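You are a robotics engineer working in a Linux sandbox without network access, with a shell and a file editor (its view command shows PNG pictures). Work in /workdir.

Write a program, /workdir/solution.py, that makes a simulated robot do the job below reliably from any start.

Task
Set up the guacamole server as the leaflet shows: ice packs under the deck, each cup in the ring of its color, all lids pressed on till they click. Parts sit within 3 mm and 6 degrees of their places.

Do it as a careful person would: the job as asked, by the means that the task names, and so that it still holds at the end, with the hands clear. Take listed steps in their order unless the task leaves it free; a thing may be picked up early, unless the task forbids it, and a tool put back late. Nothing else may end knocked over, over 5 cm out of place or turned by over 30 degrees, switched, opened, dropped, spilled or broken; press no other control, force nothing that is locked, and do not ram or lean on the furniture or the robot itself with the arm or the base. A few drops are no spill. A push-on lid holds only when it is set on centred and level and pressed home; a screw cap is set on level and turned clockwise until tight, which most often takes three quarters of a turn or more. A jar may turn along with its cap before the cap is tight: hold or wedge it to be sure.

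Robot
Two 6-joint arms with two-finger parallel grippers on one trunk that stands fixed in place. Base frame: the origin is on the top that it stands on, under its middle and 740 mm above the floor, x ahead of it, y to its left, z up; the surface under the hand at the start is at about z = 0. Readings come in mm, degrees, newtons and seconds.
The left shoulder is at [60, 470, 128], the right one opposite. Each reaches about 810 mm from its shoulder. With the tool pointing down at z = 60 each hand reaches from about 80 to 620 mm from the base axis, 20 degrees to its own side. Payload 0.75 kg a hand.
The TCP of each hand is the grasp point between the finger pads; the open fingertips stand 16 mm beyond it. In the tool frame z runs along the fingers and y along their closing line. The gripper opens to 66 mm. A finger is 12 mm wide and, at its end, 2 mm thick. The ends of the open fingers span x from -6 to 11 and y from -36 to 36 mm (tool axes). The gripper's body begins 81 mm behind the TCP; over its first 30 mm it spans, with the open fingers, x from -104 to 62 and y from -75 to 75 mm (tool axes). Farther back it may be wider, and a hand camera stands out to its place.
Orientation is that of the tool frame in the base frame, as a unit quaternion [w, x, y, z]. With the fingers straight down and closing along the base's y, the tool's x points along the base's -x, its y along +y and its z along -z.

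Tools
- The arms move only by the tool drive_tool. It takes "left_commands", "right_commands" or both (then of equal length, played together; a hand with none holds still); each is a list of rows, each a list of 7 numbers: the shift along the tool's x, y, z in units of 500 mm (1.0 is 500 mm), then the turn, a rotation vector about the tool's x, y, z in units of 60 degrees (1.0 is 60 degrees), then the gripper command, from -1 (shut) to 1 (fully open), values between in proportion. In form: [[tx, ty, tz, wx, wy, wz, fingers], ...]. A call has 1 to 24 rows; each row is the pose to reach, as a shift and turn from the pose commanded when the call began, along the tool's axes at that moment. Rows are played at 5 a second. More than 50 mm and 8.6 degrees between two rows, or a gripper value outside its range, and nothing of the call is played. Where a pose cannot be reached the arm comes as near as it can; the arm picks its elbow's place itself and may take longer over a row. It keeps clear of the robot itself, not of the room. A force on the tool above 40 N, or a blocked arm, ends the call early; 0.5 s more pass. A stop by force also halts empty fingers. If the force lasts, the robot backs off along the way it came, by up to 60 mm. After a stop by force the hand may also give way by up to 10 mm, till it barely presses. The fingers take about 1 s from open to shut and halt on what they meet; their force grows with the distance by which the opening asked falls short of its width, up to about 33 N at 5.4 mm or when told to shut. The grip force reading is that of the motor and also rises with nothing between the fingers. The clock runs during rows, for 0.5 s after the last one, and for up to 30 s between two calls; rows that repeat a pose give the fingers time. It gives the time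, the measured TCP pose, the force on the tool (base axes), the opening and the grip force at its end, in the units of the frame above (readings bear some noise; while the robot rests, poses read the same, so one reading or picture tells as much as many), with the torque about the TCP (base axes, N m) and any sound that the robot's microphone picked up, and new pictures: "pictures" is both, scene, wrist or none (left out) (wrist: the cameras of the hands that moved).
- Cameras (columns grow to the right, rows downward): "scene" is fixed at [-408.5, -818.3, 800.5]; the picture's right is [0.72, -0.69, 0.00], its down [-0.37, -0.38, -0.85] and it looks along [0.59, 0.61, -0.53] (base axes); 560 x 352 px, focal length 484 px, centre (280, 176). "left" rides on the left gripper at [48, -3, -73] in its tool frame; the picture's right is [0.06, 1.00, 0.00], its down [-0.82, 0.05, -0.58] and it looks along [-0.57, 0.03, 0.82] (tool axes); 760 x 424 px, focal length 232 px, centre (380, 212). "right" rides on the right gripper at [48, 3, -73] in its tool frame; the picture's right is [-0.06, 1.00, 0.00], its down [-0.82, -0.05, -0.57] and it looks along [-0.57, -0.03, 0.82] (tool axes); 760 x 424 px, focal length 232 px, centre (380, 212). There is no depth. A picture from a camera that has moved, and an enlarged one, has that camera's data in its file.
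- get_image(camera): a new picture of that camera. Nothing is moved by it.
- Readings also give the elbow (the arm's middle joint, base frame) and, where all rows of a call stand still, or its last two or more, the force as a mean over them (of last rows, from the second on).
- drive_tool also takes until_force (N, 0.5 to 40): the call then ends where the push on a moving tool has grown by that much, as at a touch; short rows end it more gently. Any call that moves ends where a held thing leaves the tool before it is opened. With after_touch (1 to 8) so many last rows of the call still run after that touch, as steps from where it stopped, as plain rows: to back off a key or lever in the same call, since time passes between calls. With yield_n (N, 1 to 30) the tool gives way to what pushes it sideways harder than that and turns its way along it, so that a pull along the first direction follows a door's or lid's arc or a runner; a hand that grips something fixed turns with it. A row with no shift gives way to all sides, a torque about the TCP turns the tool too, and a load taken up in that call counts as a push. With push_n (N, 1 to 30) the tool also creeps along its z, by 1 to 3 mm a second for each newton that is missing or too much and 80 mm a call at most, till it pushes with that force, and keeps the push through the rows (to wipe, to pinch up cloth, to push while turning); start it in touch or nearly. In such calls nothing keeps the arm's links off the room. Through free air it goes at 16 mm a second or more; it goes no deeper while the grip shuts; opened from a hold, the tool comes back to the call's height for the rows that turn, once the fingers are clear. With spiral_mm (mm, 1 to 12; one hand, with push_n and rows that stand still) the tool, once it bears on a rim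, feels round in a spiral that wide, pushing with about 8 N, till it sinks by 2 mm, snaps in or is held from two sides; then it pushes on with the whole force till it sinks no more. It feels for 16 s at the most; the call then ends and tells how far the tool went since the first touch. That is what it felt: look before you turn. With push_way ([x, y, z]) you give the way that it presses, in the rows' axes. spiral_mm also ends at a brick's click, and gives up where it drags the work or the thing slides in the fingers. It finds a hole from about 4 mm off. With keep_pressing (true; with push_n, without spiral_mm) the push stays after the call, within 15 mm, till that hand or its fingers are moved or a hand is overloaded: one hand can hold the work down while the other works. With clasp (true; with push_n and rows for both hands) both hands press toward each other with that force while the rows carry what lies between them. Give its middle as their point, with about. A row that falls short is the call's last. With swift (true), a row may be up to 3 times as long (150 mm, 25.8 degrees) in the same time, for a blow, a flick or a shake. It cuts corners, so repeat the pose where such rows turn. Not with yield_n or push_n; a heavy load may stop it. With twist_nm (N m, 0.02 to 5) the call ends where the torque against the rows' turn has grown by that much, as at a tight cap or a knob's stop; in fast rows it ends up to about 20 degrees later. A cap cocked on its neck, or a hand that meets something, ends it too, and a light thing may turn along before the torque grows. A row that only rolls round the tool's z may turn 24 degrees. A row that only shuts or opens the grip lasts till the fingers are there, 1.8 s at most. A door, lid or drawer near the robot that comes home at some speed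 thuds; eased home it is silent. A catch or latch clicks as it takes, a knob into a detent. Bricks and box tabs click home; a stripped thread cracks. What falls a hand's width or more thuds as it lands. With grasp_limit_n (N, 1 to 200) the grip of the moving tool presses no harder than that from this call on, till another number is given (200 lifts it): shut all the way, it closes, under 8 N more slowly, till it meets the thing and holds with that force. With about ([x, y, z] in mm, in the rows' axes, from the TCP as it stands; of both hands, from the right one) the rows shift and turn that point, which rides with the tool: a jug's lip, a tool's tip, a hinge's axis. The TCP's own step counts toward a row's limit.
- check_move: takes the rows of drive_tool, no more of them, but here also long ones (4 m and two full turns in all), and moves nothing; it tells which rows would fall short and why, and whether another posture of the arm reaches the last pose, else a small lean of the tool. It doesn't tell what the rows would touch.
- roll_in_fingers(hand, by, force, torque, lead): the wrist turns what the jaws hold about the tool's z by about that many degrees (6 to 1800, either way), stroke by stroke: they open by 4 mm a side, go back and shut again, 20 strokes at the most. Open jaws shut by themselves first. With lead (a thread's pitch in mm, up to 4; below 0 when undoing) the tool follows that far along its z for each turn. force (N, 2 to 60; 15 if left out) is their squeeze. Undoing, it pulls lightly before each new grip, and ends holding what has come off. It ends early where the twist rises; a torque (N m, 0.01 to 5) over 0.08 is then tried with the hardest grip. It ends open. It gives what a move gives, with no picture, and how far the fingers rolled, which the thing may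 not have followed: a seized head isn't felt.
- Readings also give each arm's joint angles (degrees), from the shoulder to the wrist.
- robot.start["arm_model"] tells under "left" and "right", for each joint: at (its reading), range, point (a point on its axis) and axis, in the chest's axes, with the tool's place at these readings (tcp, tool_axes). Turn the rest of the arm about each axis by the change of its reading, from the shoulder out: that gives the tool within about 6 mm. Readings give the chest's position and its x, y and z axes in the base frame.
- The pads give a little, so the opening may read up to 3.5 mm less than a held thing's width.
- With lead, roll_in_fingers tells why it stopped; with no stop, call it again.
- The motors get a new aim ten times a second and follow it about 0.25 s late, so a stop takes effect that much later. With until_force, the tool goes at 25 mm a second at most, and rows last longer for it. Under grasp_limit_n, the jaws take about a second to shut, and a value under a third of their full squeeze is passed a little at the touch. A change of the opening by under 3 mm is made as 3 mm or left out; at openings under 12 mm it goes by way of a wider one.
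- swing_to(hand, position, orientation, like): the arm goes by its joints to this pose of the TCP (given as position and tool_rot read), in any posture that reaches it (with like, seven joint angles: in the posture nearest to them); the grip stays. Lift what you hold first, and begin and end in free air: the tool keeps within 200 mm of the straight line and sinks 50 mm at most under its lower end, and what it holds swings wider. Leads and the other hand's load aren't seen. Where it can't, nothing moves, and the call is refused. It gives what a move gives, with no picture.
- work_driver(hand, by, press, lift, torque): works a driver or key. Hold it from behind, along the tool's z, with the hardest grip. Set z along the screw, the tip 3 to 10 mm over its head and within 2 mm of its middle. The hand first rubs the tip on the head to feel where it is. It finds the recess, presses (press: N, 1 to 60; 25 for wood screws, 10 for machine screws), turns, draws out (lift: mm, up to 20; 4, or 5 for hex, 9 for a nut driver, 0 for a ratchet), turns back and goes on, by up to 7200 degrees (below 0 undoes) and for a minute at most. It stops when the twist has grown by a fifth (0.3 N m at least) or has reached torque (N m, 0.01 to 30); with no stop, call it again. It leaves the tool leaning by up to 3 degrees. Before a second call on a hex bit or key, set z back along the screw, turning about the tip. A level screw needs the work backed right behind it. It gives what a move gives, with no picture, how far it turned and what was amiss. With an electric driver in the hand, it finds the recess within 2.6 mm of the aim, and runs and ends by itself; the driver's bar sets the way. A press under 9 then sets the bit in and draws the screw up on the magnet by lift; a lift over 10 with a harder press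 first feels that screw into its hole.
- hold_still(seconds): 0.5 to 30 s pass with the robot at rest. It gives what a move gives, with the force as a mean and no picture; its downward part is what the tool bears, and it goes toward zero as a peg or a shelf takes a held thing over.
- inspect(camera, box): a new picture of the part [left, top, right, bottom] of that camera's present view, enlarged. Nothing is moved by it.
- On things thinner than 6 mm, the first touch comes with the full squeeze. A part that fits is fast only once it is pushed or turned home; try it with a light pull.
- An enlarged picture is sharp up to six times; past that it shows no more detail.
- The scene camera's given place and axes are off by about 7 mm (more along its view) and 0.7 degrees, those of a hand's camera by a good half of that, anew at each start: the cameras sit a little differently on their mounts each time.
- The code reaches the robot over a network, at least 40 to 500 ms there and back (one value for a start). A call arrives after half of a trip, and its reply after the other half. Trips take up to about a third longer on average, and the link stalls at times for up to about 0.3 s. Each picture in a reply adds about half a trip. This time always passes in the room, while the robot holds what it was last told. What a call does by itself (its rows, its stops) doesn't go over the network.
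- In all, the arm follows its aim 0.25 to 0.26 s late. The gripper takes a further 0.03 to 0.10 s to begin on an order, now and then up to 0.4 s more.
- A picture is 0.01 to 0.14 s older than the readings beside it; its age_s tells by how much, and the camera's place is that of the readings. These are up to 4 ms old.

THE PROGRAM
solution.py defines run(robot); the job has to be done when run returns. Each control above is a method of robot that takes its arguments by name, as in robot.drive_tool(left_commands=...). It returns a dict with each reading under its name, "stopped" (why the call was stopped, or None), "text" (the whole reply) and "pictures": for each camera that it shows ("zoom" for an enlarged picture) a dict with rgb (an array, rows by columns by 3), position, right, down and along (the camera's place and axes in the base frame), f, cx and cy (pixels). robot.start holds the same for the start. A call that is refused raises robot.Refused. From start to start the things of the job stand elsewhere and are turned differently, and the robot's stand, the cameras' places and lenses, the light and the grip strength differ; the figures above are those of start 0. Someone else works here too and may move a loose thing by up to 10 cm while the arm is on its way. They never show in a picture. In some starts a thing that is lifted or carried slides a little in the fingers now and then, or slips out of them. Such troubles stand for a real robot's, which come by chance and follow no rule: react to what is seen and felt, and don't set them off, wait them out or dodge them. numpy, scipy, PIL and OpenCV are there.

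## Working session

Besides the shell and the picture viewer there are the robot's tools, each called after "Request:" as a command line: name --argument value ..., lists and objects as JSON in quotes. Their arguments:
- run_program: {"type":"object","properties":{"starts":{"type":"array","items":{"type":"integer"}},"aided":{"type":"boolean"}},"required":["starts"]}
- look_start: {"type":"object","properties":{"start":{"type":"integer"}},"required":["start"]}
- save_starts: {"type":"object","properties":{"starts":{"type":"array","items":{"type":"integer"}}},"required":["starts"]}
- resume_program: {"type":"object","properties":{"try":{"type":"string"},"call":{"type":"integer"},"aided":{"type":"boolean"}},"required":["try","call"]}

Start 0 reads:
time_s: 0.0
left_position: [363.2, 205.5, 220.1]
left_tool_rot: [-0.006, 0.001, 1.0, 0.005]
left_ft_force: [-1.5, 0.3, 0.4]
left_wrist_torque: [-0.07, -0.01, 0.01]
left_gripper_width: 66.0
left_grasp_force: 0.1
left_joint angles: [41.1, 9.0, 0.0, 80.1, 0.0, 91.9, 40.9]
left_elbow: [140.0, 401.1, 414.7]
right_position: [315.1, -159.1, 247.4]
right_tool_rot: [-0.004, -0.004, 1.0, -0.006]
right_ft_force: [-0.3, -0.2, 0.0]
right_wrist_torque: [-0.01, 0.01, 0.02]
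right_gripper_width: 66.0
right_grasp_force: 0.1
right_joint angles: [50.6, 9.2, 0.0, 74.6, 0.0, 97.1, 50.2]
right_elbow: [127.9, -387.3, 415.1]
chest position: [-0.1, 0.2, 128.0]
chest axes: [[1.0, 0.0004, 0.0], [-0.0004, 1.0, 0.0], [0.0, 0.0, 1.0]]
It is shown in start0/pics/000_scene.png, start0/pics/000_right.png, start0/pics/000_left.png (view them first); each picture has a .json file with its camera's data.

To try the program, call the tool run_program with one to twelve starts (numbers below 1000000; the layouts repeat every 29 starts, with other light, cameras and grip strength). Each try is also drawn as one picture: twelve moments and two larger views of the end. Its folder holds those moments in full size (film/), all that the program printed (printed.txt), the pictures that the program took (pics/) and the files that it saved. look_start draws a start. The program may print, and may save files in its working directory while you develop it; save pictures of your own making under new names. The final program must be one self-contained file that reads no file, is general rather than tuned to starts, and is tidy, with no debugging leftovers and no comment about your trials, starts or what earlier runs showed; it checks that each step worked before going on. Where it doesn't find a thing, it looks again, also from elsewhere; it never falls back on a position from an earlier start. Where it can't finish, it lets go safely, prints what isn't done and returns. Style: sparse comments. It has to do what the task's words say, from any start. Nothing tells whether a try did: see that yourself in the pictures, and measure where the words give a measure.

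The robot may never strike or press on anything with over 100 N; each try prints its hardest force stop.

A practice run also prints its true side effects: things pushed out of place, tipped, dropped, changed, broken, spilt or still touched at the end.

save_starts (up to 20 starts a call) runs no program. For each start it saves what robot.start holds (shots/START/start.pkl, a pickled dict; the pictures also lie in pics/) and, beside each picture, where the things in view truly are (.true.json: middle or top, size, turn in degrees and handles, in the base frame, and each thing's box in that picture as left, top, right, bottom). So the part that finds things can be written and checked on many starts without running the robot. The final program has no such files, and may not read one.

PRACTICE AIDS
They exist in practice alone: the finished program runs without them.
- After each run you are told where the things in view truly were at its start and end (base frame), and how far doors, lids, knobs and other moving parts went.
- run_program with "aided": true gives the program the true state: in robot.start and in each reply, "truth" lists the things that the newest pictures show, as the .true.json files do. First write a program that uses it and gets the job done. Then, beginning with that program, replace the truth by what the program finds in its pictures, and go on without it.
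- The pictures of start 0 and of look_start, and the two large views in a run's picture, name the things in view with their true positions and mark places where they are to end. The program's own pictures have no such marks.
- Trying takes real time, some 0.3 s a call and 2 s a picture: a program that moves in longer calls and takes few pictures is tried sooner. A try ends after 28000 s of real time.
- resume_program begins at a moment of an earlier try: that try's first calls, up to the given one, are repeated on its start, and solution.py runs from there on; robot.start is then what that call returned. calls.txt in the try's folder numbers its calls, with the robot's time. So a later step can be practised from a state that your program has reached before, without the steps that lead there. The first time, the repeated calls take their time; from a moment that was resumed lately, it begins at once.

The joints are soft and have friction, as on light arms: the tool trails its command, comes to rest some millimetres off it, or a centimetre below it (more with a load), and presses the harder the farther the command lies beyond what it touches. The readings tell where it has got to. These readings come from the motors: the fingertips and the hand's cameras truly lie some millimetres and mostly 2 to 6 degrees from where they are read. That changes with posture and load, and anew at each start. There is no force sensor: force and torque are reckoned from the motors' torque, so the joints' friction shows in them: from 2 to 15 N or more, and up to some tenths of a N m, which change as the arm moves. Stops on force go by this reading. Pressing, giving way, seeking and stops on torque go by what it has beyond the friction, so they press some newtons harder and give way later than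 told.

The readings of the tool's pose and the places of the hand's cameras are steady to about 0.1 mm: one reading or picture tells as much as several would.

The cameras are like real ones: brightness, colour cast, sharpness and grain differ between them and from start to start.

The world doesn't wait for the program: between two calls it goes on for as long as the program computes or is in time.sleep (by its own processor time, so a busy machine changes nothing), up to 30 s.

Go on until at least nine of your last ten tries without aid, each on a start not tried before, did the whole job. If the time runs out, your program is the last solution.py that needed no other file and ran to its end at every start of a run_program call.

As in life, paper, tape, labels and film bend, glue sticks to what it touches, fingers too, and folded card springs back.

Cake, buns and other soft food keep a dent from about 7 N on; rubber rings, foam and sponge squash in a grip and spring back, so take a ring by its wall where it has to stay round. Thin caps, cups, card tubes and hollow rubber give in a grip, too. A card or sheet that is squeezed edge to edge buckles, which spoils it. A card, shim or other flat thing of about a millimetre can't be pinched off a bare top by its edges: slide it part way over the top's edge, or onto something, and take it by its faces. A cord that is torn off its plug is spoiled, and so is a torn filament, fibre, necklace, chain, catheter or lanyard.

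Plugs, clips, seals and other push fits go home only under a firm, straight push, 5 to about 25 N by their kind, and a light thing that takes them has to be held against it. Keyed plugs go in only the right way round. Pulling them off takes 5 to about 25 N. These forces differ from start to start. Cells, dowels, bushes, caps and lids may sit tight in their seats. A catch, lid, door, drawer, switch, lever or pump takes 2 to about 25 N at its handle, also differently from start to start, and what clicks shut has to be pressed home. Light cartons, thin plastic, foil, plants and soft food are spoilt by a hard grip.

```bash
cd /workdir && ls -laR . | head -50 && for f in start0/pics/*.json; do echo $f; cat $f; echo; done; nproc; free -g; python3 -V; pip list 2>/dev/null
```

```text
.:
total 16
drwxr-xr-x  4 agent agent 4096 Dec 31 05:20 .
drwxr-xr-x 22 root  root  4096 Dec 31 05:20 ..
drwxr-xr-x  2 agent agent 4096 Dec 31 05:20 pics
drwxr-xr-x  3 agent agent 4096 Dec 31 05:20 start0

./pics:
total 8
drwxr-xr-x 2 agent agent 4096 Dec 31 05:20 .
drwxr-xr-x 4 agent agent 4096 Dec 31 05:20 ..

./start0:
total 12
drwxr-xr-x 3 agent agent 4096 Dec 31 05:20 .
drwxr-xr-x 4 agent agent 4096 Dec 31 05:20 ..
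drwxr-xr-x 2 agent agent 4096 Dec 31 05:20 pics

./start0/pics:
total 1260
drwxr-xr-x 2 agent agent   4096 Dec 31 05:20 .
drwxr-xr-x 3 agent agent   4096 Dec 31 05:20 ..
-rw-r--r-- 1 agent agent    194 Jan  1  1970 000_left.json
-rw-r--r-- 1 agent agent 490068 Jan  1  1970 000_left.png
-rw-r--r-- 1 agent agent    197 Jan  1  1970 000_right.json
-rw-r--r-- 1 agent agent 440968 Jan  1  1970 000_right.png
-rw-r--r-- 1 agent agent    197 Jan  1  1970 000_scene.json
-rw-r--r-- 1 agent agent 334608 Jan  1  1970 000_scene.png
start0/pics/000_left.json
{"position": [316.6, 201.3, 293.0], "right": [-0.0578, 0.9983, 0.0128], "down": [0.8237, 0.0405, 0.5655], "along": [0.564, 0.0433, -0.8247], "f": 232.3, "cx": 380.0, "cy": 212.0, "age_s": 0.097}
start0/pics/000_right.json
{"position": [268.9, -155.3, 321.5], "right": [0.0529, 0.9985, -0.0111], "down": [0.8224, -0.0372, 0.5677], "along": [0.5665, -0.0391, -0.8232], "f": 232.3, "cx": 380.0, "cy": 212.0, "age_s": 0.11}
start0/pics/000_scene.json
{"position": [-408.5, -818.3, 800.5], "right": [0.7211, -0.6928, 0.0], "down": [-0.3684, -0.3835, -0.8469], "along": [0.5867, 0.6107, -0.5318], "f": 483.6, "cx": 280.0, "cy": 176.0, "age_s": 0.099}
2
               total        used        free      shared  buff/cache   available
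Mem:               3           0           3           0           0           3
Swap:              0           0           0
Python 3.13.15
```

View /workdir/start0/pics/000_scene.png

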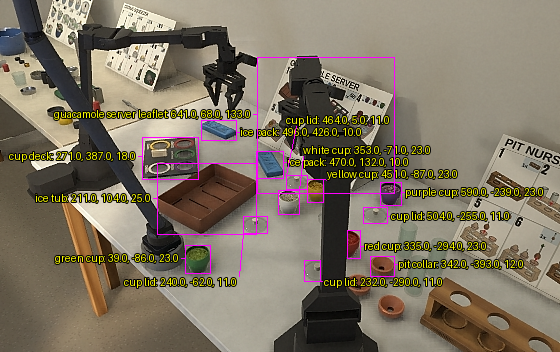

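View /workdir/start0/pics/000_right.png

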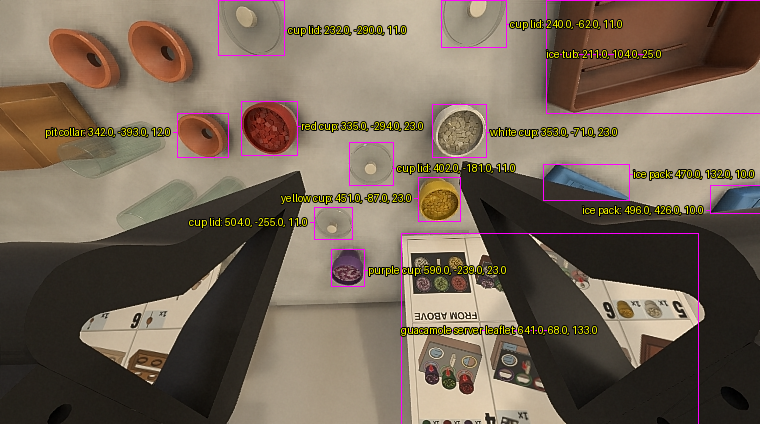

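View /workdir/start0/pics/000_left.png

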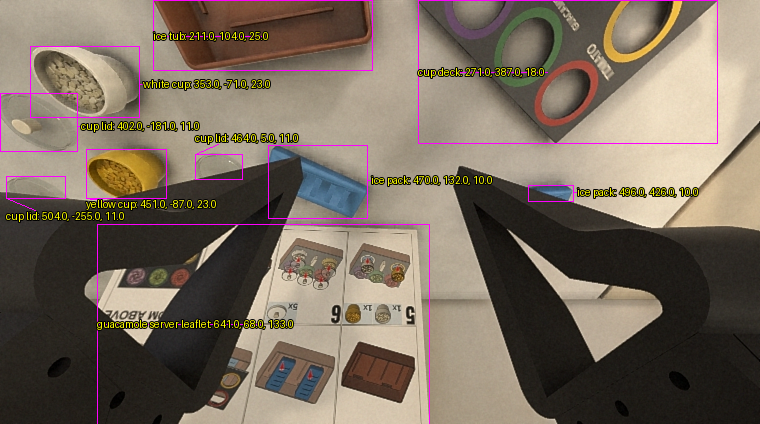

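Request:
save_starts --starts '[0,1,2,3,4,5,6,7,8,9,10,11,12,13,14,15,16,17,18,19]'

```text
shots/0: start.pkl, pics/000_scene.true.json, pics/000_right.true.json, pics/000_left.true.json
shots/1: start.pkl, pics/000_scene.true.json, pics/000_right.true.json, pics/000_left.true.json
shots/2: start.pkl, pics/000_scene.true.json, pics/000_right.true.json, pics/000_left.true.json
shots/3: start.pkl, pics/000_scene.true.json, pics/000_right.true.json, pics/000_left.true.json
shots/4: start.pkl, pics/000_scene.true.json, pics/000_right.true.json, pics/000_left.true.json
shots/5: start.pkl, pics/000_scene.true.json, pics/000_right.true.json, pics/000_left.true.json
shots/6: start.pkl, pics/000_scene.true.json, pics/000_right.true.json, pics/000_left.true.json
shots/7: start.pkl, pics/000_scene.true.json, pics/000_right.true.json, pics/000_left.true.json
shots/8: start.pkl, pics/000_scene.true.json, pics/000_right.true.json, pics/000_left.true.json
shots/9: start.pkl, pics/000_scene.true.json, pics/000_right.true.json, pics/000_left.true.json
shots/10: start.pkl, pics/000_scene.true.json, pics/000_right.true.json, pics/000_left.true.json
shots/11: start.pkl, pics/000_scene.true.json, pics/000_right.true.json, pics/000_left.true.json
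shots/12: start.pkl, pics/000_scene.true.json, pics/000_right.true.json, pics/000_left.true.json
shots/13: start.pkl, pics/000_scene.true.json, pics/000_right.true.json, pics/000_left.true.json
shots/14: start.pkl, pics/000_scene.true.json, pics/000_right.true.json, pics/000_left.true.json
shots/15: start.pkl, pics/000_scene.true.json, pics/000_right.true.json, pics/000_left.true.json
shots/16: start.pkl, pics/000_scene.true.json, pics/000_right.true.json, pics/000_left.true.json
shots/17: start.pkl, pics/000_scene.true.json, pics/000_right.true.json, pics/000_left.true.json
shots/18: start.pkl, pics/000_scene.true.json, pics/000_right.true.json, pics/000_left.true.json
shots/19: start.pkl, pics/000_scene.true.json, pics/000_right.true.json, pics/000_left.true.json
```

```bash
cd /workdir; ls -R shots | head -40; python3 -c "
import numpy, scipy, cv2, PIL
print(numpy.__version__, scipy.__version__, cv2.__version__, PIL.__version__)
import pkgutil
print([m.name for m in pkgutil.iter_modules() if 'site-packages' in str(m.module_finder.path)])"; which gcc g++ cc clang; lscpu | head -40
```

```text
shots:
0
1
10
11
12
13
14
15
16
17
18
19
2
3
4
5
6
7
8
9

shots/0:
pics
start.pkl

shots/0/pics:
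000_left.json
000_left.png
000_left.true.json
000_right.json
000_right.png
000_right.true.json
000_scene.json
000_scene.png
000_scene.true.json

shots/1:
pics
start.pkl
2.3.5 1.16.1 4.12.0 12.3.0
['OpenGL', 'PIL', 'absl', 'etils', 'fsspec', 'glfw', 'importlib_resources', 'mujoco', 'numpy', 'scipy', 'typing_extensions', 'zipp']which: no gcc in (/usr/local/sbin:/usr/local/bin:/usr/sbin:/usr/bin:/sbin:/bin)
which: no g++ in (/usr/local/sbin:/usr/local/bin:/usr/sbin:/usr/bin:/sbin:/bin)
which: no cc in (/usr/local/sbin:/usr/local/bin:/usr/sbin:/usr/bin:/sbin:/bin)
which: no clang in (/usr/local/sbin:/usr/local/bin:/usr/sbin:/usr/bin:/sbin:/bin)
bash: lscpu: command not found
```

```bash
cd /workdir && cat shots/0/pics/000_scene.true.json; echo; cat shots/0/pics/000_left.true.json; echo; python3 -c "
import pickle
d=pickle.load(open('shots/0/start.pkl','rb'))
for k,v in d.items():
    if k=='pictures':
        for c,p in v.items(): print(c,{a:(b.shape if a=='rgb' else b) for a,b in p.items()})
    else: print(k,repr(v))
"
```

```text
{"time_s": 0.0, "things": [{"name": "ice tub", "centre": [211.0, 104.0, 25.0], "size": [230.0, 166.0, 50.0], "yaw": 10.0, "tilt": 0, "foot_top_z": [0.0, 50.0], "box": [157, 163, 256, 234]}, {"name": "ice pack", "centre": [496.0, 426.0, 10.0], "size": [52.0, 130.0, 20.0], "yaw": -174.0, "tilt": 0, "foot_top_z": [0.0, 20.0], "box": [201, 120, 236, 140]}, {"name": "ice pack", "centre": [470.0, 132.0, 10.0], "size": [52.0, 130.0, 20.0], "yaw": -26.0, "tilt": 0, "foot_top_z": [0.0, 20.0], "box": [256, 151, 283, 178]}, {"name": "cup deck", "centre": [271.0, 387.0, 18.0], "size": [230.0, 166.0, 35.0], "yaw": -123.0, "tilt": 0, "foot_top_z": [0.0, 35.0], "box": [142, 137, 198, 179]}, {"name": "green cup", "centre": [39.0, -86.0, 23.0], "size": [57.0, 57.0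, 46.0], "yaw": 91.0, "tilt": 0, "foot_top_z": [0.0, 46.0], "box": [185, 245, 210, 273]}, {"name": "red cup", "centre": [335.0, -294.0, 23.0], "size": [57.0, 57.0, 46.0], "yaw": -95.0, "tilt": 0, "foot_top_z": [0.0, 46.0], "box": [347, 230, 360, 258]}, {"name": "purple cup", "centre": [590.0, -239.0, 23.0], "size": [57.0, 57.0, 46.0], "yaw": -177.0, "tilt": 0, "foot_top_z": [0.0, 46.0], "box": [380, 182, 401, 205]}, {"name": "yellow cup", "centre": [451.0, -87.0, 23.0], "size": [57.0, 57.0, 46.0], "yaw": 11.0, "tilt": 0, "foot_top_z": [0.0, 46.0], "box": [307, 179, 323, 202]}, {"name": "white cup", "centre": [353.0, -71.0, 23.0], "size": [57.0, 57.0, 46.0], "yaw": -131.0, "tilt": 0, "foot_top_z": [0.0, 46.0], "box": [278, 190, 299, 214]}, {"name": "cup lid", "centre": [240.0, -62.0, 11.0], "size": [64.0, 64.0, 21.0], "yaw": 161.0, "tilt": 0, "foot_top_z": [0.0, 21.0], "box": [243, 216, 267, 233]}, {"name": "cup lid", "centre": [402.0, -181.0, 11.0], "size": [64.0, 64.0, 21.0], "yaw": -161.0, "tilt": 0, "foot_top_z": [0.0, 21.0]}, {"name": "cup lid", "centre": [232.0, -290.0, 11.0], "size": [64.0, 64.0, 21.0], "yaw": -116.0, "tilt": 0, "foot_top_z": [0.0, 21.0], "box": [304, 260, 320, 281]}, {"name": "cup lid", "centre": [504.0, -255.0, 11.0], "size": [64.0, 64.0, 21.0], "yaw": -89.0, "tilt": 0, "foot_top_z": [0.0, 21.0], "box": [363, 207, 387, 223]}, {"name": "cup lid", "centre": [464.0, 5.0, 11.0], "size": [64.0, 64.0, 21.0], "yaw": -97.0, "tilt": 0, "foot_top_z": [0.0, 21.0], "box": [286, 175, 307, 189]}, {"name": "pit collar", "centre": [342.0, -393.0, 12.0], "size": [54.0, 54.0, 24.0], "yaw": -90.0, "tilt": 0, "foot_top_z": [0.0, 24.0], "box": [370, 256, 394, 276]}, {"name": "guacamole server leaflet", "centre": [641.0, 68.0, 133.0], "size": [420.0, 193.0, 265.0], "yaw":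 -92.0, "tilt": 0, "foot_top_z": [0.0, 265.0], "box": [257, 57, 394, 193]}]}
{"time_s": 0.0, "things": [{"name": "ice tub", "centre": [211.0, 104.0, 25.0], "size": [230.0, 166.0, 50.0], "yaw": 10.0, "tilt": 0, "foot_top_z": [0.0, 50.0], "box": [153, 0, 372, 70]}, {"name": "ice pack", "centre": [496.0, 426.0, 10.0], "size": [52.0, 130.0, 20.0], "yaw": -174.0, "tilt": 0, "foot_top_z": [0.0, 20.0], "box": [528, 185, 573, 201]}, {"name": "ice pack", "centre": [470.0, 132.0, 10.0], "size": [52.0, 130.0, 20.0], "yaw": -26.0, "tilt": 0, "foot_top_z": [0.0, 20.0], "box": [268, 145, 367, 218]}, {"name": "cup deck", "centre": [271.0, 387.0, 18.0], "size": [230.0, 166.0, 35.0], "yaw": -123.0, "tilt": 0, "foot_top_z": [0.0, 35.0], "box": [418, 0, 717, 143]}, {"name": "green cup", "centre": [39.0, -86.0, 23.0], "size": [57.0, 57.0, 46.0], "yaw": 91.0, "tilt": 0, "foot_top_z": [0.0, 46.0]}, {"name": "red cup", "centre": [335.0, -294.0, 23.0], "size": [57.0, 57.0, 46.0], "yaw": -95.0, "tilt": 0, "foot_top_z": [0.0, 46.0]}, {"name": "purple cup", "centre": [590.0, -239.0, 23.0], "size": [57.0, 57.0, 46.0], "yaw": -177.0, "tilt": 0, "foot_top_z": [0.0, 46.0]}, {"name": "yellow cup", "centre": [451.0, -87.0, 23.0], "size": [57.0, 57.0, 46.0], "yaw": 11.0, "tilt": 0, "foot_top_z": [0.0, 46.0], "box": [86, 149, 166, 198]}, {"name": "white cup", "centre": [353.0, -71.0, 23.0], "size": [57.0, 57.0, 46.0], "yaw": -131.0, "tilt": 0, "foot_top_z": [0.0, 46.0], "box": [30, 46, 139, 117]}, {"name": "cup lid", "centre": [240.0, -62.0, 11.0], "size": [64.0, 64.0, 21.0], "yaw": 161.0, "tilt": 0, "foot_top_z": [0.0, 21.0]}, {"name": "cup lid", "centre": [402.0, -181.0, 11.0], "size": [64.0, 64.0, 21.0], "yaw": -161.0, "tilt": 0, "foot_top_z": [0.0, 21.0], "box": [0, 93, 77, 151]}, {"name": "cup lid",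 "centre": [232.0, -290.0, 11.0], "size": [64.0, 64.0, 21.0], "yaw": -116.0, "tilt": 0, "foot_top_z": [0.0, 21.0]}, {"name": "cup lid", "centre": [504.0, -255.0, 11.0], "size": [64.0, 64.0, 21.0], "yaw": -89.0, "tilt": 0, "foot_top_z": [0.0, 21.0], "box": [6, 176, 65, 198]}, {"name": "cup lid", "centre": [464.0, 5.0, 11.0], "size": [64.0, 64.0, 21.0], "yaw": -97.0, "tilt": 0, "foot_top_z": [0.0, 21.0], "box": [195, 154, 242, 179]}, {"name": "pit collar", "centre": [342.0, -393.0, 12.0], "size": [54.0, 54.0, 24.0], "yaw": -90.0, "tilt": 0, "foot_top_z": [0.0, 24.0]}, {"name": "guacamole server leaflet", "centre": [641.0, 68.0, 133.0], "size": [420.0, 193.0, 265.0], "yaw": -92.0, "tilt": 0, "foot_top_z": [0.0, 265.0], "box": [97, 224, 429, 424]}]}
stopped None
text 'time_s: 0.0\nleft_position: [363.2, 205.5, 220.1]\nleft_tool_rot: [-0.006, 0.001, 1.0, 0.005]\nleft_ft_force: [-1.5, 0.3, 0.4]\nleft_wrist_torque: [-0.07, -0.01, 0.01]\nleft_gripper_width: 66.0\nleft_grasp_force: 0.1\nleft_joint angles: [41.1, 9.0, 0.0, 80.1, 0.0, 91.9, 40.9]\nleft_elbow: [140.0, 401.1, 414.7]\nright_position: [315.1, -159.1, 247.4]\nright_tool_rot: [-0.004, -0.004, 1.0, -0.006]\nright_ft_force: [-0.3, -0.2, 0.0]\nright_wrist_torque: [-0.01, 0.01, 0.02]\nright_gripper_width: 66.0\nright_grasp_force: 0.1\nright_joint angles: [50.6, 9.2, 0.0, 74.6, 0.0, 97.1, 50.2]\nright_elbow: [127.9, -387.3, 415.1]\nchest position: [-0.1, 0.2, 128.0]\nchest axes: [[1.0, 0.0004, 0.0], [-0.0004, 1.0, 0.0], [0.0, 0.0, 1.0]]'
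time_s 0.0
left_position [363.2, 205.5, 220.1]
left_tool_rot [-0.006, 0.001, 1.0, 0.005]
left_ft_force [-1.5, 0.3, 0.4]
left_wrist_torque [-0.07, -0.01, 0.01]
left_gripper_width 66.0
left_grasp_force 0.1
left_joint angles [41.1, 9.0, 0.0, 80.1, 0.0, 91.9, 40.9]
left_elbow [140.0, 401.1, 414.7]
right_position [315.1, -159.1, 247.4]
right_tool_rot [-0.004, -0.004, 1.0, -0.006]
right_ft_force [-0.3, -0.2, 0.0]
right_wrist_torque [-0.01, 0.01, 0.02]
right_gripper_width 66.0
right_grasp_force 0.1
right_joint angles [50.6, 9.2, 0.0, 74.6, 0.0, 97.1, 50.2]
right_elbow [127.9, -387.3, 415.1]
chest position [-0.1, 0.2, 128.0]
chest axes [[1.0, 0.0004, 0.0], [-0.0004, 1.0, 0.0], [0.0, 0.0, 1.0]]
scene {'position': array([-408.5, -818.3,  800.5]), 'right': array([ 0.7211, -0.6928,  0.    ]), 'down': array([-0.3684, -0.3835, -0.8469]), 'along': array([ 0.5867,  0.6107, -0.5318]), 'f': 483.6, 'cx': 280.0, 'cy': 176.0, 'age_s': 0.099, 'rgb': (352, 560, 3)}
right {'position': array([ 268.9, -155.3,  321.5]), 'right': array([ 0.0529,  0.9985, -0.0111]), 'down': array([ 0.8224, -0.0372,  0.5677]), 'along': array([ 0.5665, -0.0391, -0.8232]), 'f': 232.3, 'cx': 380.0, 'cy': 212.0, 'age_s': 0.11, 'rgb': (424, 760, 3)}
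left {'position': array([316.6, 201.3, 293. ]), 'right': array([-0.0578,  0.9983,  0.0128]), 'down': array([0.8237, 0.0405, 0.5655]), 'along': array([ 0.564 ,  0.0433, -0.8247]), 'f': 232.3, 'cx': 380.0, 'cy': 212.0, 'age_s': 0.097, 'rgb': (424, 760, 3)}
arm_model {'left': {'at': [41.12, 9.0, 0.0, 80.1, -0.02, 91.86, 40.92], 'range': [[-175.0, 175.0], [-104.0, 70.0], [0.0, 0.0], [2.0, 178.0], [-175.0, 175.0], [-105.0, 126.0], [-175.0, 175.0]], 'point': [[60.0, 470.0, -48.0], [60.0, 470.0, 0.0], [60.0, 470.0, 0.0], [139.7, 400.4, 287.0], [290.3, 268.9, 290.1], [365.7, 203.2, 291.7], [364.4, 204.4, 187.0]], 'axis': [[0.0, 0.0, -1.0], [0.6576, 0.7533, 0.0], [0.0, 0.0, 0.0], [0.6576, 0.7533, 0.0], [-0.7533, 0.6575, -0.0156], [0.6576, 0.7534, 0.0004], [0.0124, -0.0113, 0.9999]], 'slides': [False, False, False, False, False, False, False], 'tcp': [363.2, 205.4, 92.0], 'tool_axes': [[-0.9999, 0.0026, 0.0117], [0.0027, 0.9999, 0.0113], [-0.0116, 0.0113, -0.9999]]}, 'right': {'at': [50.63, 9.21, 0.0, 74.58, 0.0, 97.06, 50.22], 'range': [[-175.0, 175.0], [-104.0, 70.0], [0.0, 0.0], [2.0, 178.0], [-175.0, 175.0], [-105.0, 126.0], [-175.0, 175.0]], 'point': [[60.0, -470.0, -48.0], [60.0, -470.0, 0.0], [60.0, -470.0, 0.0], [127.7, -387.4, 286.6], [253.8, -233.7, 308.3], [316.9, -156.9, 319.1], [315.9, -158.1, 214.4]], 'axis': [[0.0, 0.0, 1.0], [-0.7731, 0.6343, 0.0], [0.0, 0.0, 0.0], [-0.7731, 0.6343, 0.0], [0.6305, 0.7686, 0.1082], [-0.7731, 0.6343, 0.0001], [-0.0095, -0.0115, -0.9999]], 'slides': [False, False, False, False, False, False, False], 'tcp': [315.1, -159.2, 119.4], 'tool_axes': [[-0.9999, -0.0064, 0.0088], [-0.0065, 0.9999, -0.0114], [-0.0087, -0.0115, -0.9999]]}}
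```

```bash
cd /workdir && mkdir -p tmp && python3 -c "
from PIL import Image
for g in range(0,20,9):
    ims=[Image.open(f'shots/{i}/pics/000_scene.png') for i in range(g,min(20,g+9))]
    W=Image.new('RGB',(560*3,352*3))
    for k,im in enumerate(ims): W.paste(im,((k%3)*560,(k//3)*352))
    W.save(f'tmp/sc{g}.png')
"
```

```text
(no output)
```

View /workdir/tmp/sc0.png

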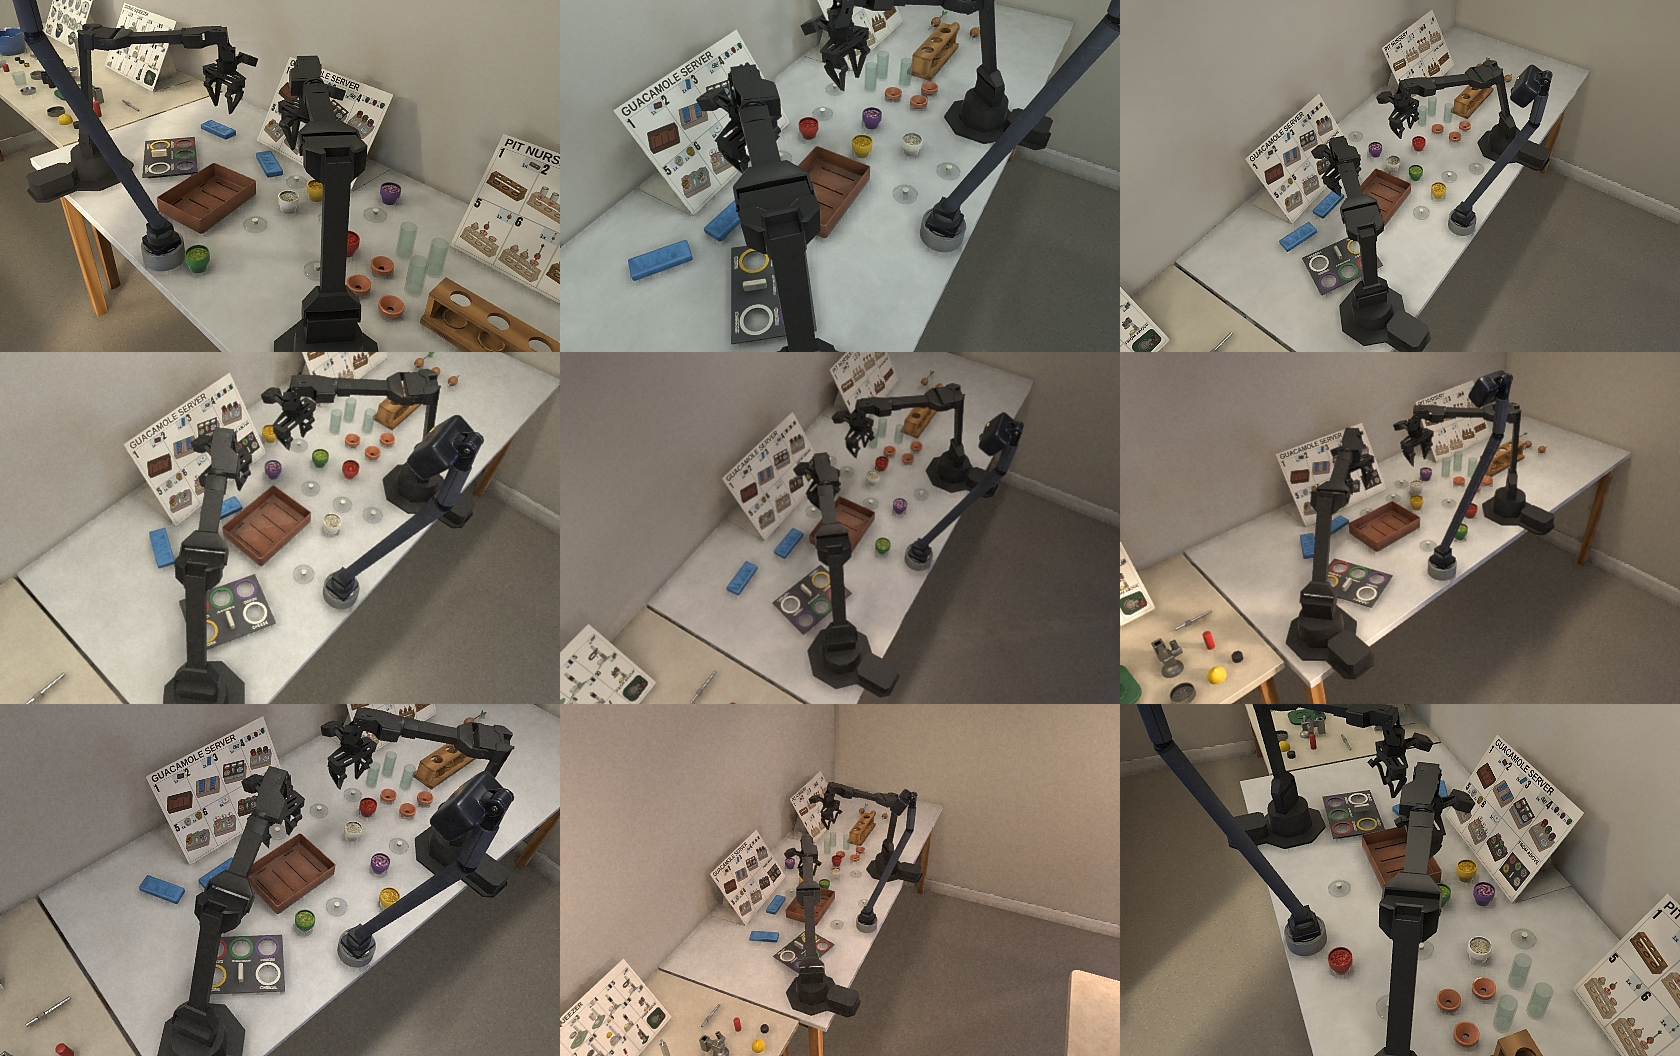

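```bash
cd /workdir && cat > tmp/lay.py <<'E'
import json,pickle,numpy as np,cv2,sys
ims=[]
for i in range(20):
    T={}
    for c in ['scene','left','right']:
        for t in json.load(open(f'shots/{i}/pics/000_{c}.true.json'))['things']:
            T[(t['name'],tuple(t['centre']))]=t
    d=pickle.load(open(f'shots/{i}/start.pkl','rb'))
    print(i,len(T),' '.join(f"{t['name'].split()[-1][:4]}:{t['centre'][0]:.0f},{t['centre'][1]:.0f},{t['yaw']:.0f}" for t in T.values() if t['name'] in('ice tub','cup deck','ice pack','guacamole server leaflet')), set(t['foot_top_z'][0] for t in T.values()), d['pictures']['left']['f'],d['pictures']['right']['f'],d['pictures']['scene']['f'],d['pictures']['scene']['position'], d['chest position'])
    im=np.full((300,400,3),255,np.uint8)
    P=lambda x,y:(int(200-y/3),int(260-x/3))
    cv2.circle(im,P(0,0),15,(0,0,0),1);cv2.circle(im,P(60,470),30,(0,0,0),1);cv2.circle(im,P(60,-470),30,(0,0,0),1)
    col={'green cup':(0,160,0),'red cup':(0,0,255),'purple cup':(160,0,160),'yellow cup':(0,200,230),'white cup':(120,120,120),'cup lid':(220,200,150),'ice pack':(255,100,0),'ice tub':(30,60,140),'cup deck':(40,40,40)}
    for t in T.values():
        c=col.get(t['name'],(0,128,255));x,y,_=t['centre'];s=t['size']
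        if s[0]==s[1]: cv2.circle(im,P(x,y),int(s[0]/6),c,-1 if t['name'] in col else 1)
        else:
            a=np.radians(t['yaw']);R=np.array([[np.cos(a),-np.sin(a)],[np.sin(a),np.cos(a)]])
            pts=[P(*(np.array([x,y])+R@np.array([u*s[0]/2,v*s[1]/2]))) for u,v in[(1,1),(1,-1),(-1,-1),(-1,1)]]
            cv2.polylines(im,[np.array(pts)],True,c,1)
            cv2.line(im,P(x,y),P(*(np.array([x,y])+R@[60,0])),c,1)
    cv2.putText(im,str(i),(5,20),0,0.7,(0,0,0));cv2.rectangle(im,(0,0),(399,299),(0,0,0))
    ims.append(im)
    if i==0: names=set()
    names|={(t['name'],tuple(t['size'])) for t in T.values()}
print(sorted(names))
cv2.imwrite('tmp/lay.png',np.vstack([np.hstack(ims[k:k+5]) for k in range(0,20,5)]))
E
python3 tmp/lay.py
```

```text
0 16 tub:211,104,10 pack:496,426,-174 pack:470,132,-26 deck:271,387,-123 leaf:641,68,-92 {0.0} 232.3 232.3 483.6 [-408.5 -818.3  800.5] [-0.1, 0.2, 128.0]
1 16 tub:310,39,-89 pack:508,390,146 pack:454,216,-3 deck:257,319,130 leaf:641,47,-89 {0.0} 232.3 232.3 460.4 [-142.4  701.1  863.2] [-0.1, -0.0, 127.8]
2 16 tub:316,89,-86 pack:454,384,-13 pack:463,205,0 deck:258,377,64 leaf:628,150,-85 {0.0} 232.3 232.3 483.6 [-414.6 1039.7 1422.7] [0.2, 0.0, 128.0]
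3 16 tub:307,-20,-90 pack:490,252,-117 pack:460,34,165 deck:193,263,-115 leaf:623,-37,-89 {0.0} 232.3 232.3 483.6 [-294.8  578.3 1245.4] [-0.0, 0.2, 127.8]
4 16 tub:307,30,-90 pack:510,400,-177 pack:452,188,0 deck:250,340,74 leaf:626,9,-92 {0.0} 232.3 232.3 483.6 [-226.5  997.1 1517.5] [-0.0, 0.1, 128.0]
5 16 tub:313,-19,-91 pack:433,256,-119 pack:464,116,7 deck:169,265,-157 leaf:633,-21,-91 {0.0} 232.3 232.3 483.6 [-816.   988.7 1115.8] [-0.0, 0.1, 128.1]
6 16 tub:307,-20,-90 pack:511,305,-62 pack:443,139,2 deck:168,268,-127 {0.0} 232.3 232.3 483.6 [-332.7  540.6 1215.2] [-0.0, 0.0, 128.0]
7 16 tub:301,-16,-90 pack:406,262,-72 pack:469,38,4 deck:198,269,74 leaf:631,17,-89 {0.0} 232.3 232.3 483.6 [-546.9 1630.6 1559.7] [0.1, -0.1, 128.1]
8 16 tub:320,179,-91 pack:576,466,162 pack:431,381,14 deck:262,462,84 {0.0} 232.3 232.3 483.6 [ -64.2 -804.6  969.4] [-0.0, -0.2, 127.9]
9 16 tub:310,103,-89 pack:476,454,83 pack:120,178,-130 deck:302,449,90 leaf:638,88,-91 {0.0} 232.3 232.3 483.6 [ -289. -1116.  1378.] [-0.2, -0.0, 127.9]
10 16 tub:210,57,-88 pack:547,449,-47 pack:455,246,13 deck:305,483,56 leaf:633,80,-90 {0.0} 232.3 232.3 328.6 [  80.7 -470.  1002.4] [-0.1, 0.0, 127.9]
11 16 tub:306,93,-96 pack:426,361,3 pack:479,208,-1 deck:255,388,-115 leaf:633,80,-90 {0.0} 232.3 232.3 430.3 [-127.2  657.   935.5] [0.2, -0.2, 128.1]
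12 16 tub:321,260,-91 pack:597,599,-164 pack:470,427,-159 deck:259,540,-71 {0.0} 232.3 232.3 483.6 [-325.8 -588.8  792.9] [-0.1, -0.0, 128.1]
13 16 tub:307,-20,-90 pack:421,331,96 pack:458,88,6 deck:198,251,20 {0.0} 232.3 232.3 402.0 [  81.8   43.6 1144.4] [-0.1, 0.1, 128.2]
14 16 tub:320,-28,-93 pack:500,305,10 pack:465,126,-5 deck:224,274,115 leaf:633,-20,-90 {0.0} 232.3 232.3 483.6 [-225.6  716.8 1163.2] [0.1, -0.2, 128.0]
15 16 tub:235,-111,1 pack:450,265,-13 pack:431,89,-113 deck:251,318,24 leaf:635,-11,-91 {0.0} 232.3 232.3 483.6 [-458.7  890.  1432.3] [0.1, 0.0, 128.1]
16 16 tub:257,-31,-164 pack:412,244,25 pack:451,85,168 deck:210,273,-76 {0.0} 232.3 232.3 483.6 [ -497.6 -1105.   1252. ] [0.1, -0.2, 128.0]
17 16 tub:215,-14,-144 pack:397,311,-12 pack:453,39,-166 deck:174,247,-165 {0.0} 232.3 232.3 409.0 [-202.2 -448.   919.5] [0.1, 0.0, 127.9]
18 16 tub:307,-20,-90 pack:471,213,178 pack:463,35,31 deck:270,277,-74 leaf:642,-31,-91 {0.0} 232.3 232.3 483.6 [-386.5  979.8 1457.1] [0.2, 0.0, 127.9]
19 16 tub:319,97,-87 pack:465,492,22 pack:479,92,5 deck:281,384,77 {0.0} 232.3 232.3 376.3 [ -87.2 -130.3 1152.5] [0.0, 0.2, 128.1]
[('cup deck', (230.0, 166.0, 35.0)), ('cup lid', (64.0, 64.0, 21.0)), ('green cup', (57.0, 57.0, 46.0)), ('guacamole server leaflet', (420.0, 193.0, 265.0)), ('ice pack', (52.0, 130.0, 20.0)), ('ice tub', (230.0, 166.0, 50.0)), ('pit collar', (54.0, 54.0, 24.0)), ('purple cup', (57.0, 57.0, 46.0)), ('red cup', (57.0, 57.0, 46.0)), ('sprouting rack', (260.0, 90.0, 82.0)), ('tall glass', (40.0, 40.0, 90.0)), ('white cup', (57.0, 57.0, 46.0)), ('yellow cup', (57.0, 57.0, 46.0))]
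```

View /workdir/tmp/lay.png

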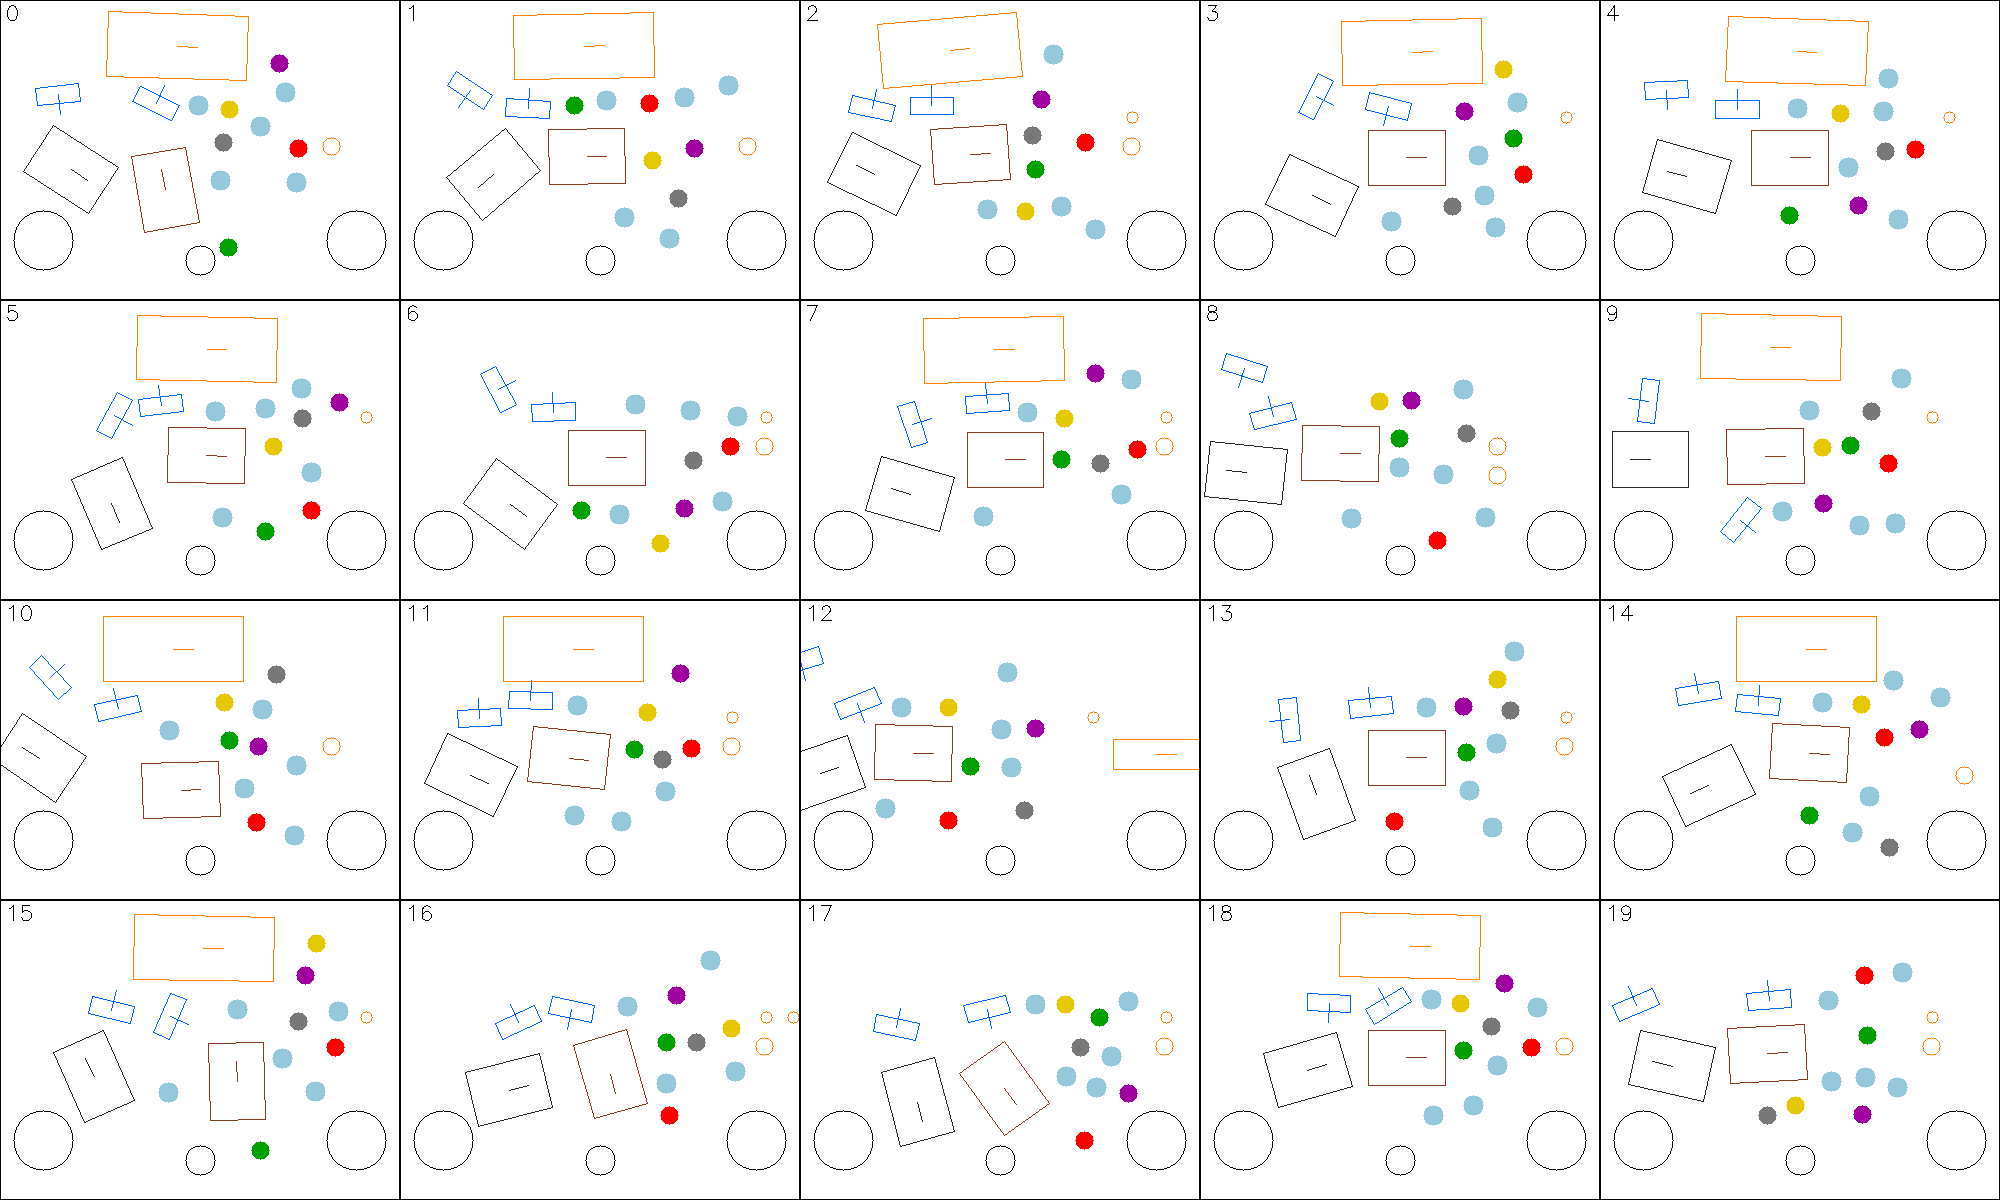

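Request:
save_starts --starts '[20,21,22,23,24,25,26,27,28]'

```text
shots/20: start.pkl, pics/000_scene.true.json, pics/000_right.true.json, pics/000_left.true.json
shots/21: start.pkl, pics/000_scene.true.json, pics/000_right.true.json, pics/000_left.true.json
shots/22: start.pkl, pics/000_scene.true.json, pics/000_right.true.json, pics/000_left.true.json
shots/23: start.pkl, pics/000_scene.true.json, pics/000_right.true.json, pics/000_left.true.json
shots/24: start.pkl, pics/000_scene.true.json, pics/000_right.true.json, pics/000_left.true.json
shots/25: start.pkl, pics/000_scene.true.json, pics/000_right.true.json, pics/000_left.true.json
shots/26: start.pkl, pics/000_scene.true.json, pics/000_right.true.json, pics/000_left.true.json
shots/27: start.pkl, pics/000_scene.true.json, pics/000_right.true.json, pics/000_left.true.json
shots/28: start.pkl, pics/000_scene.true.json, pics/000_right.true.json, pics/000_left.true.json
```

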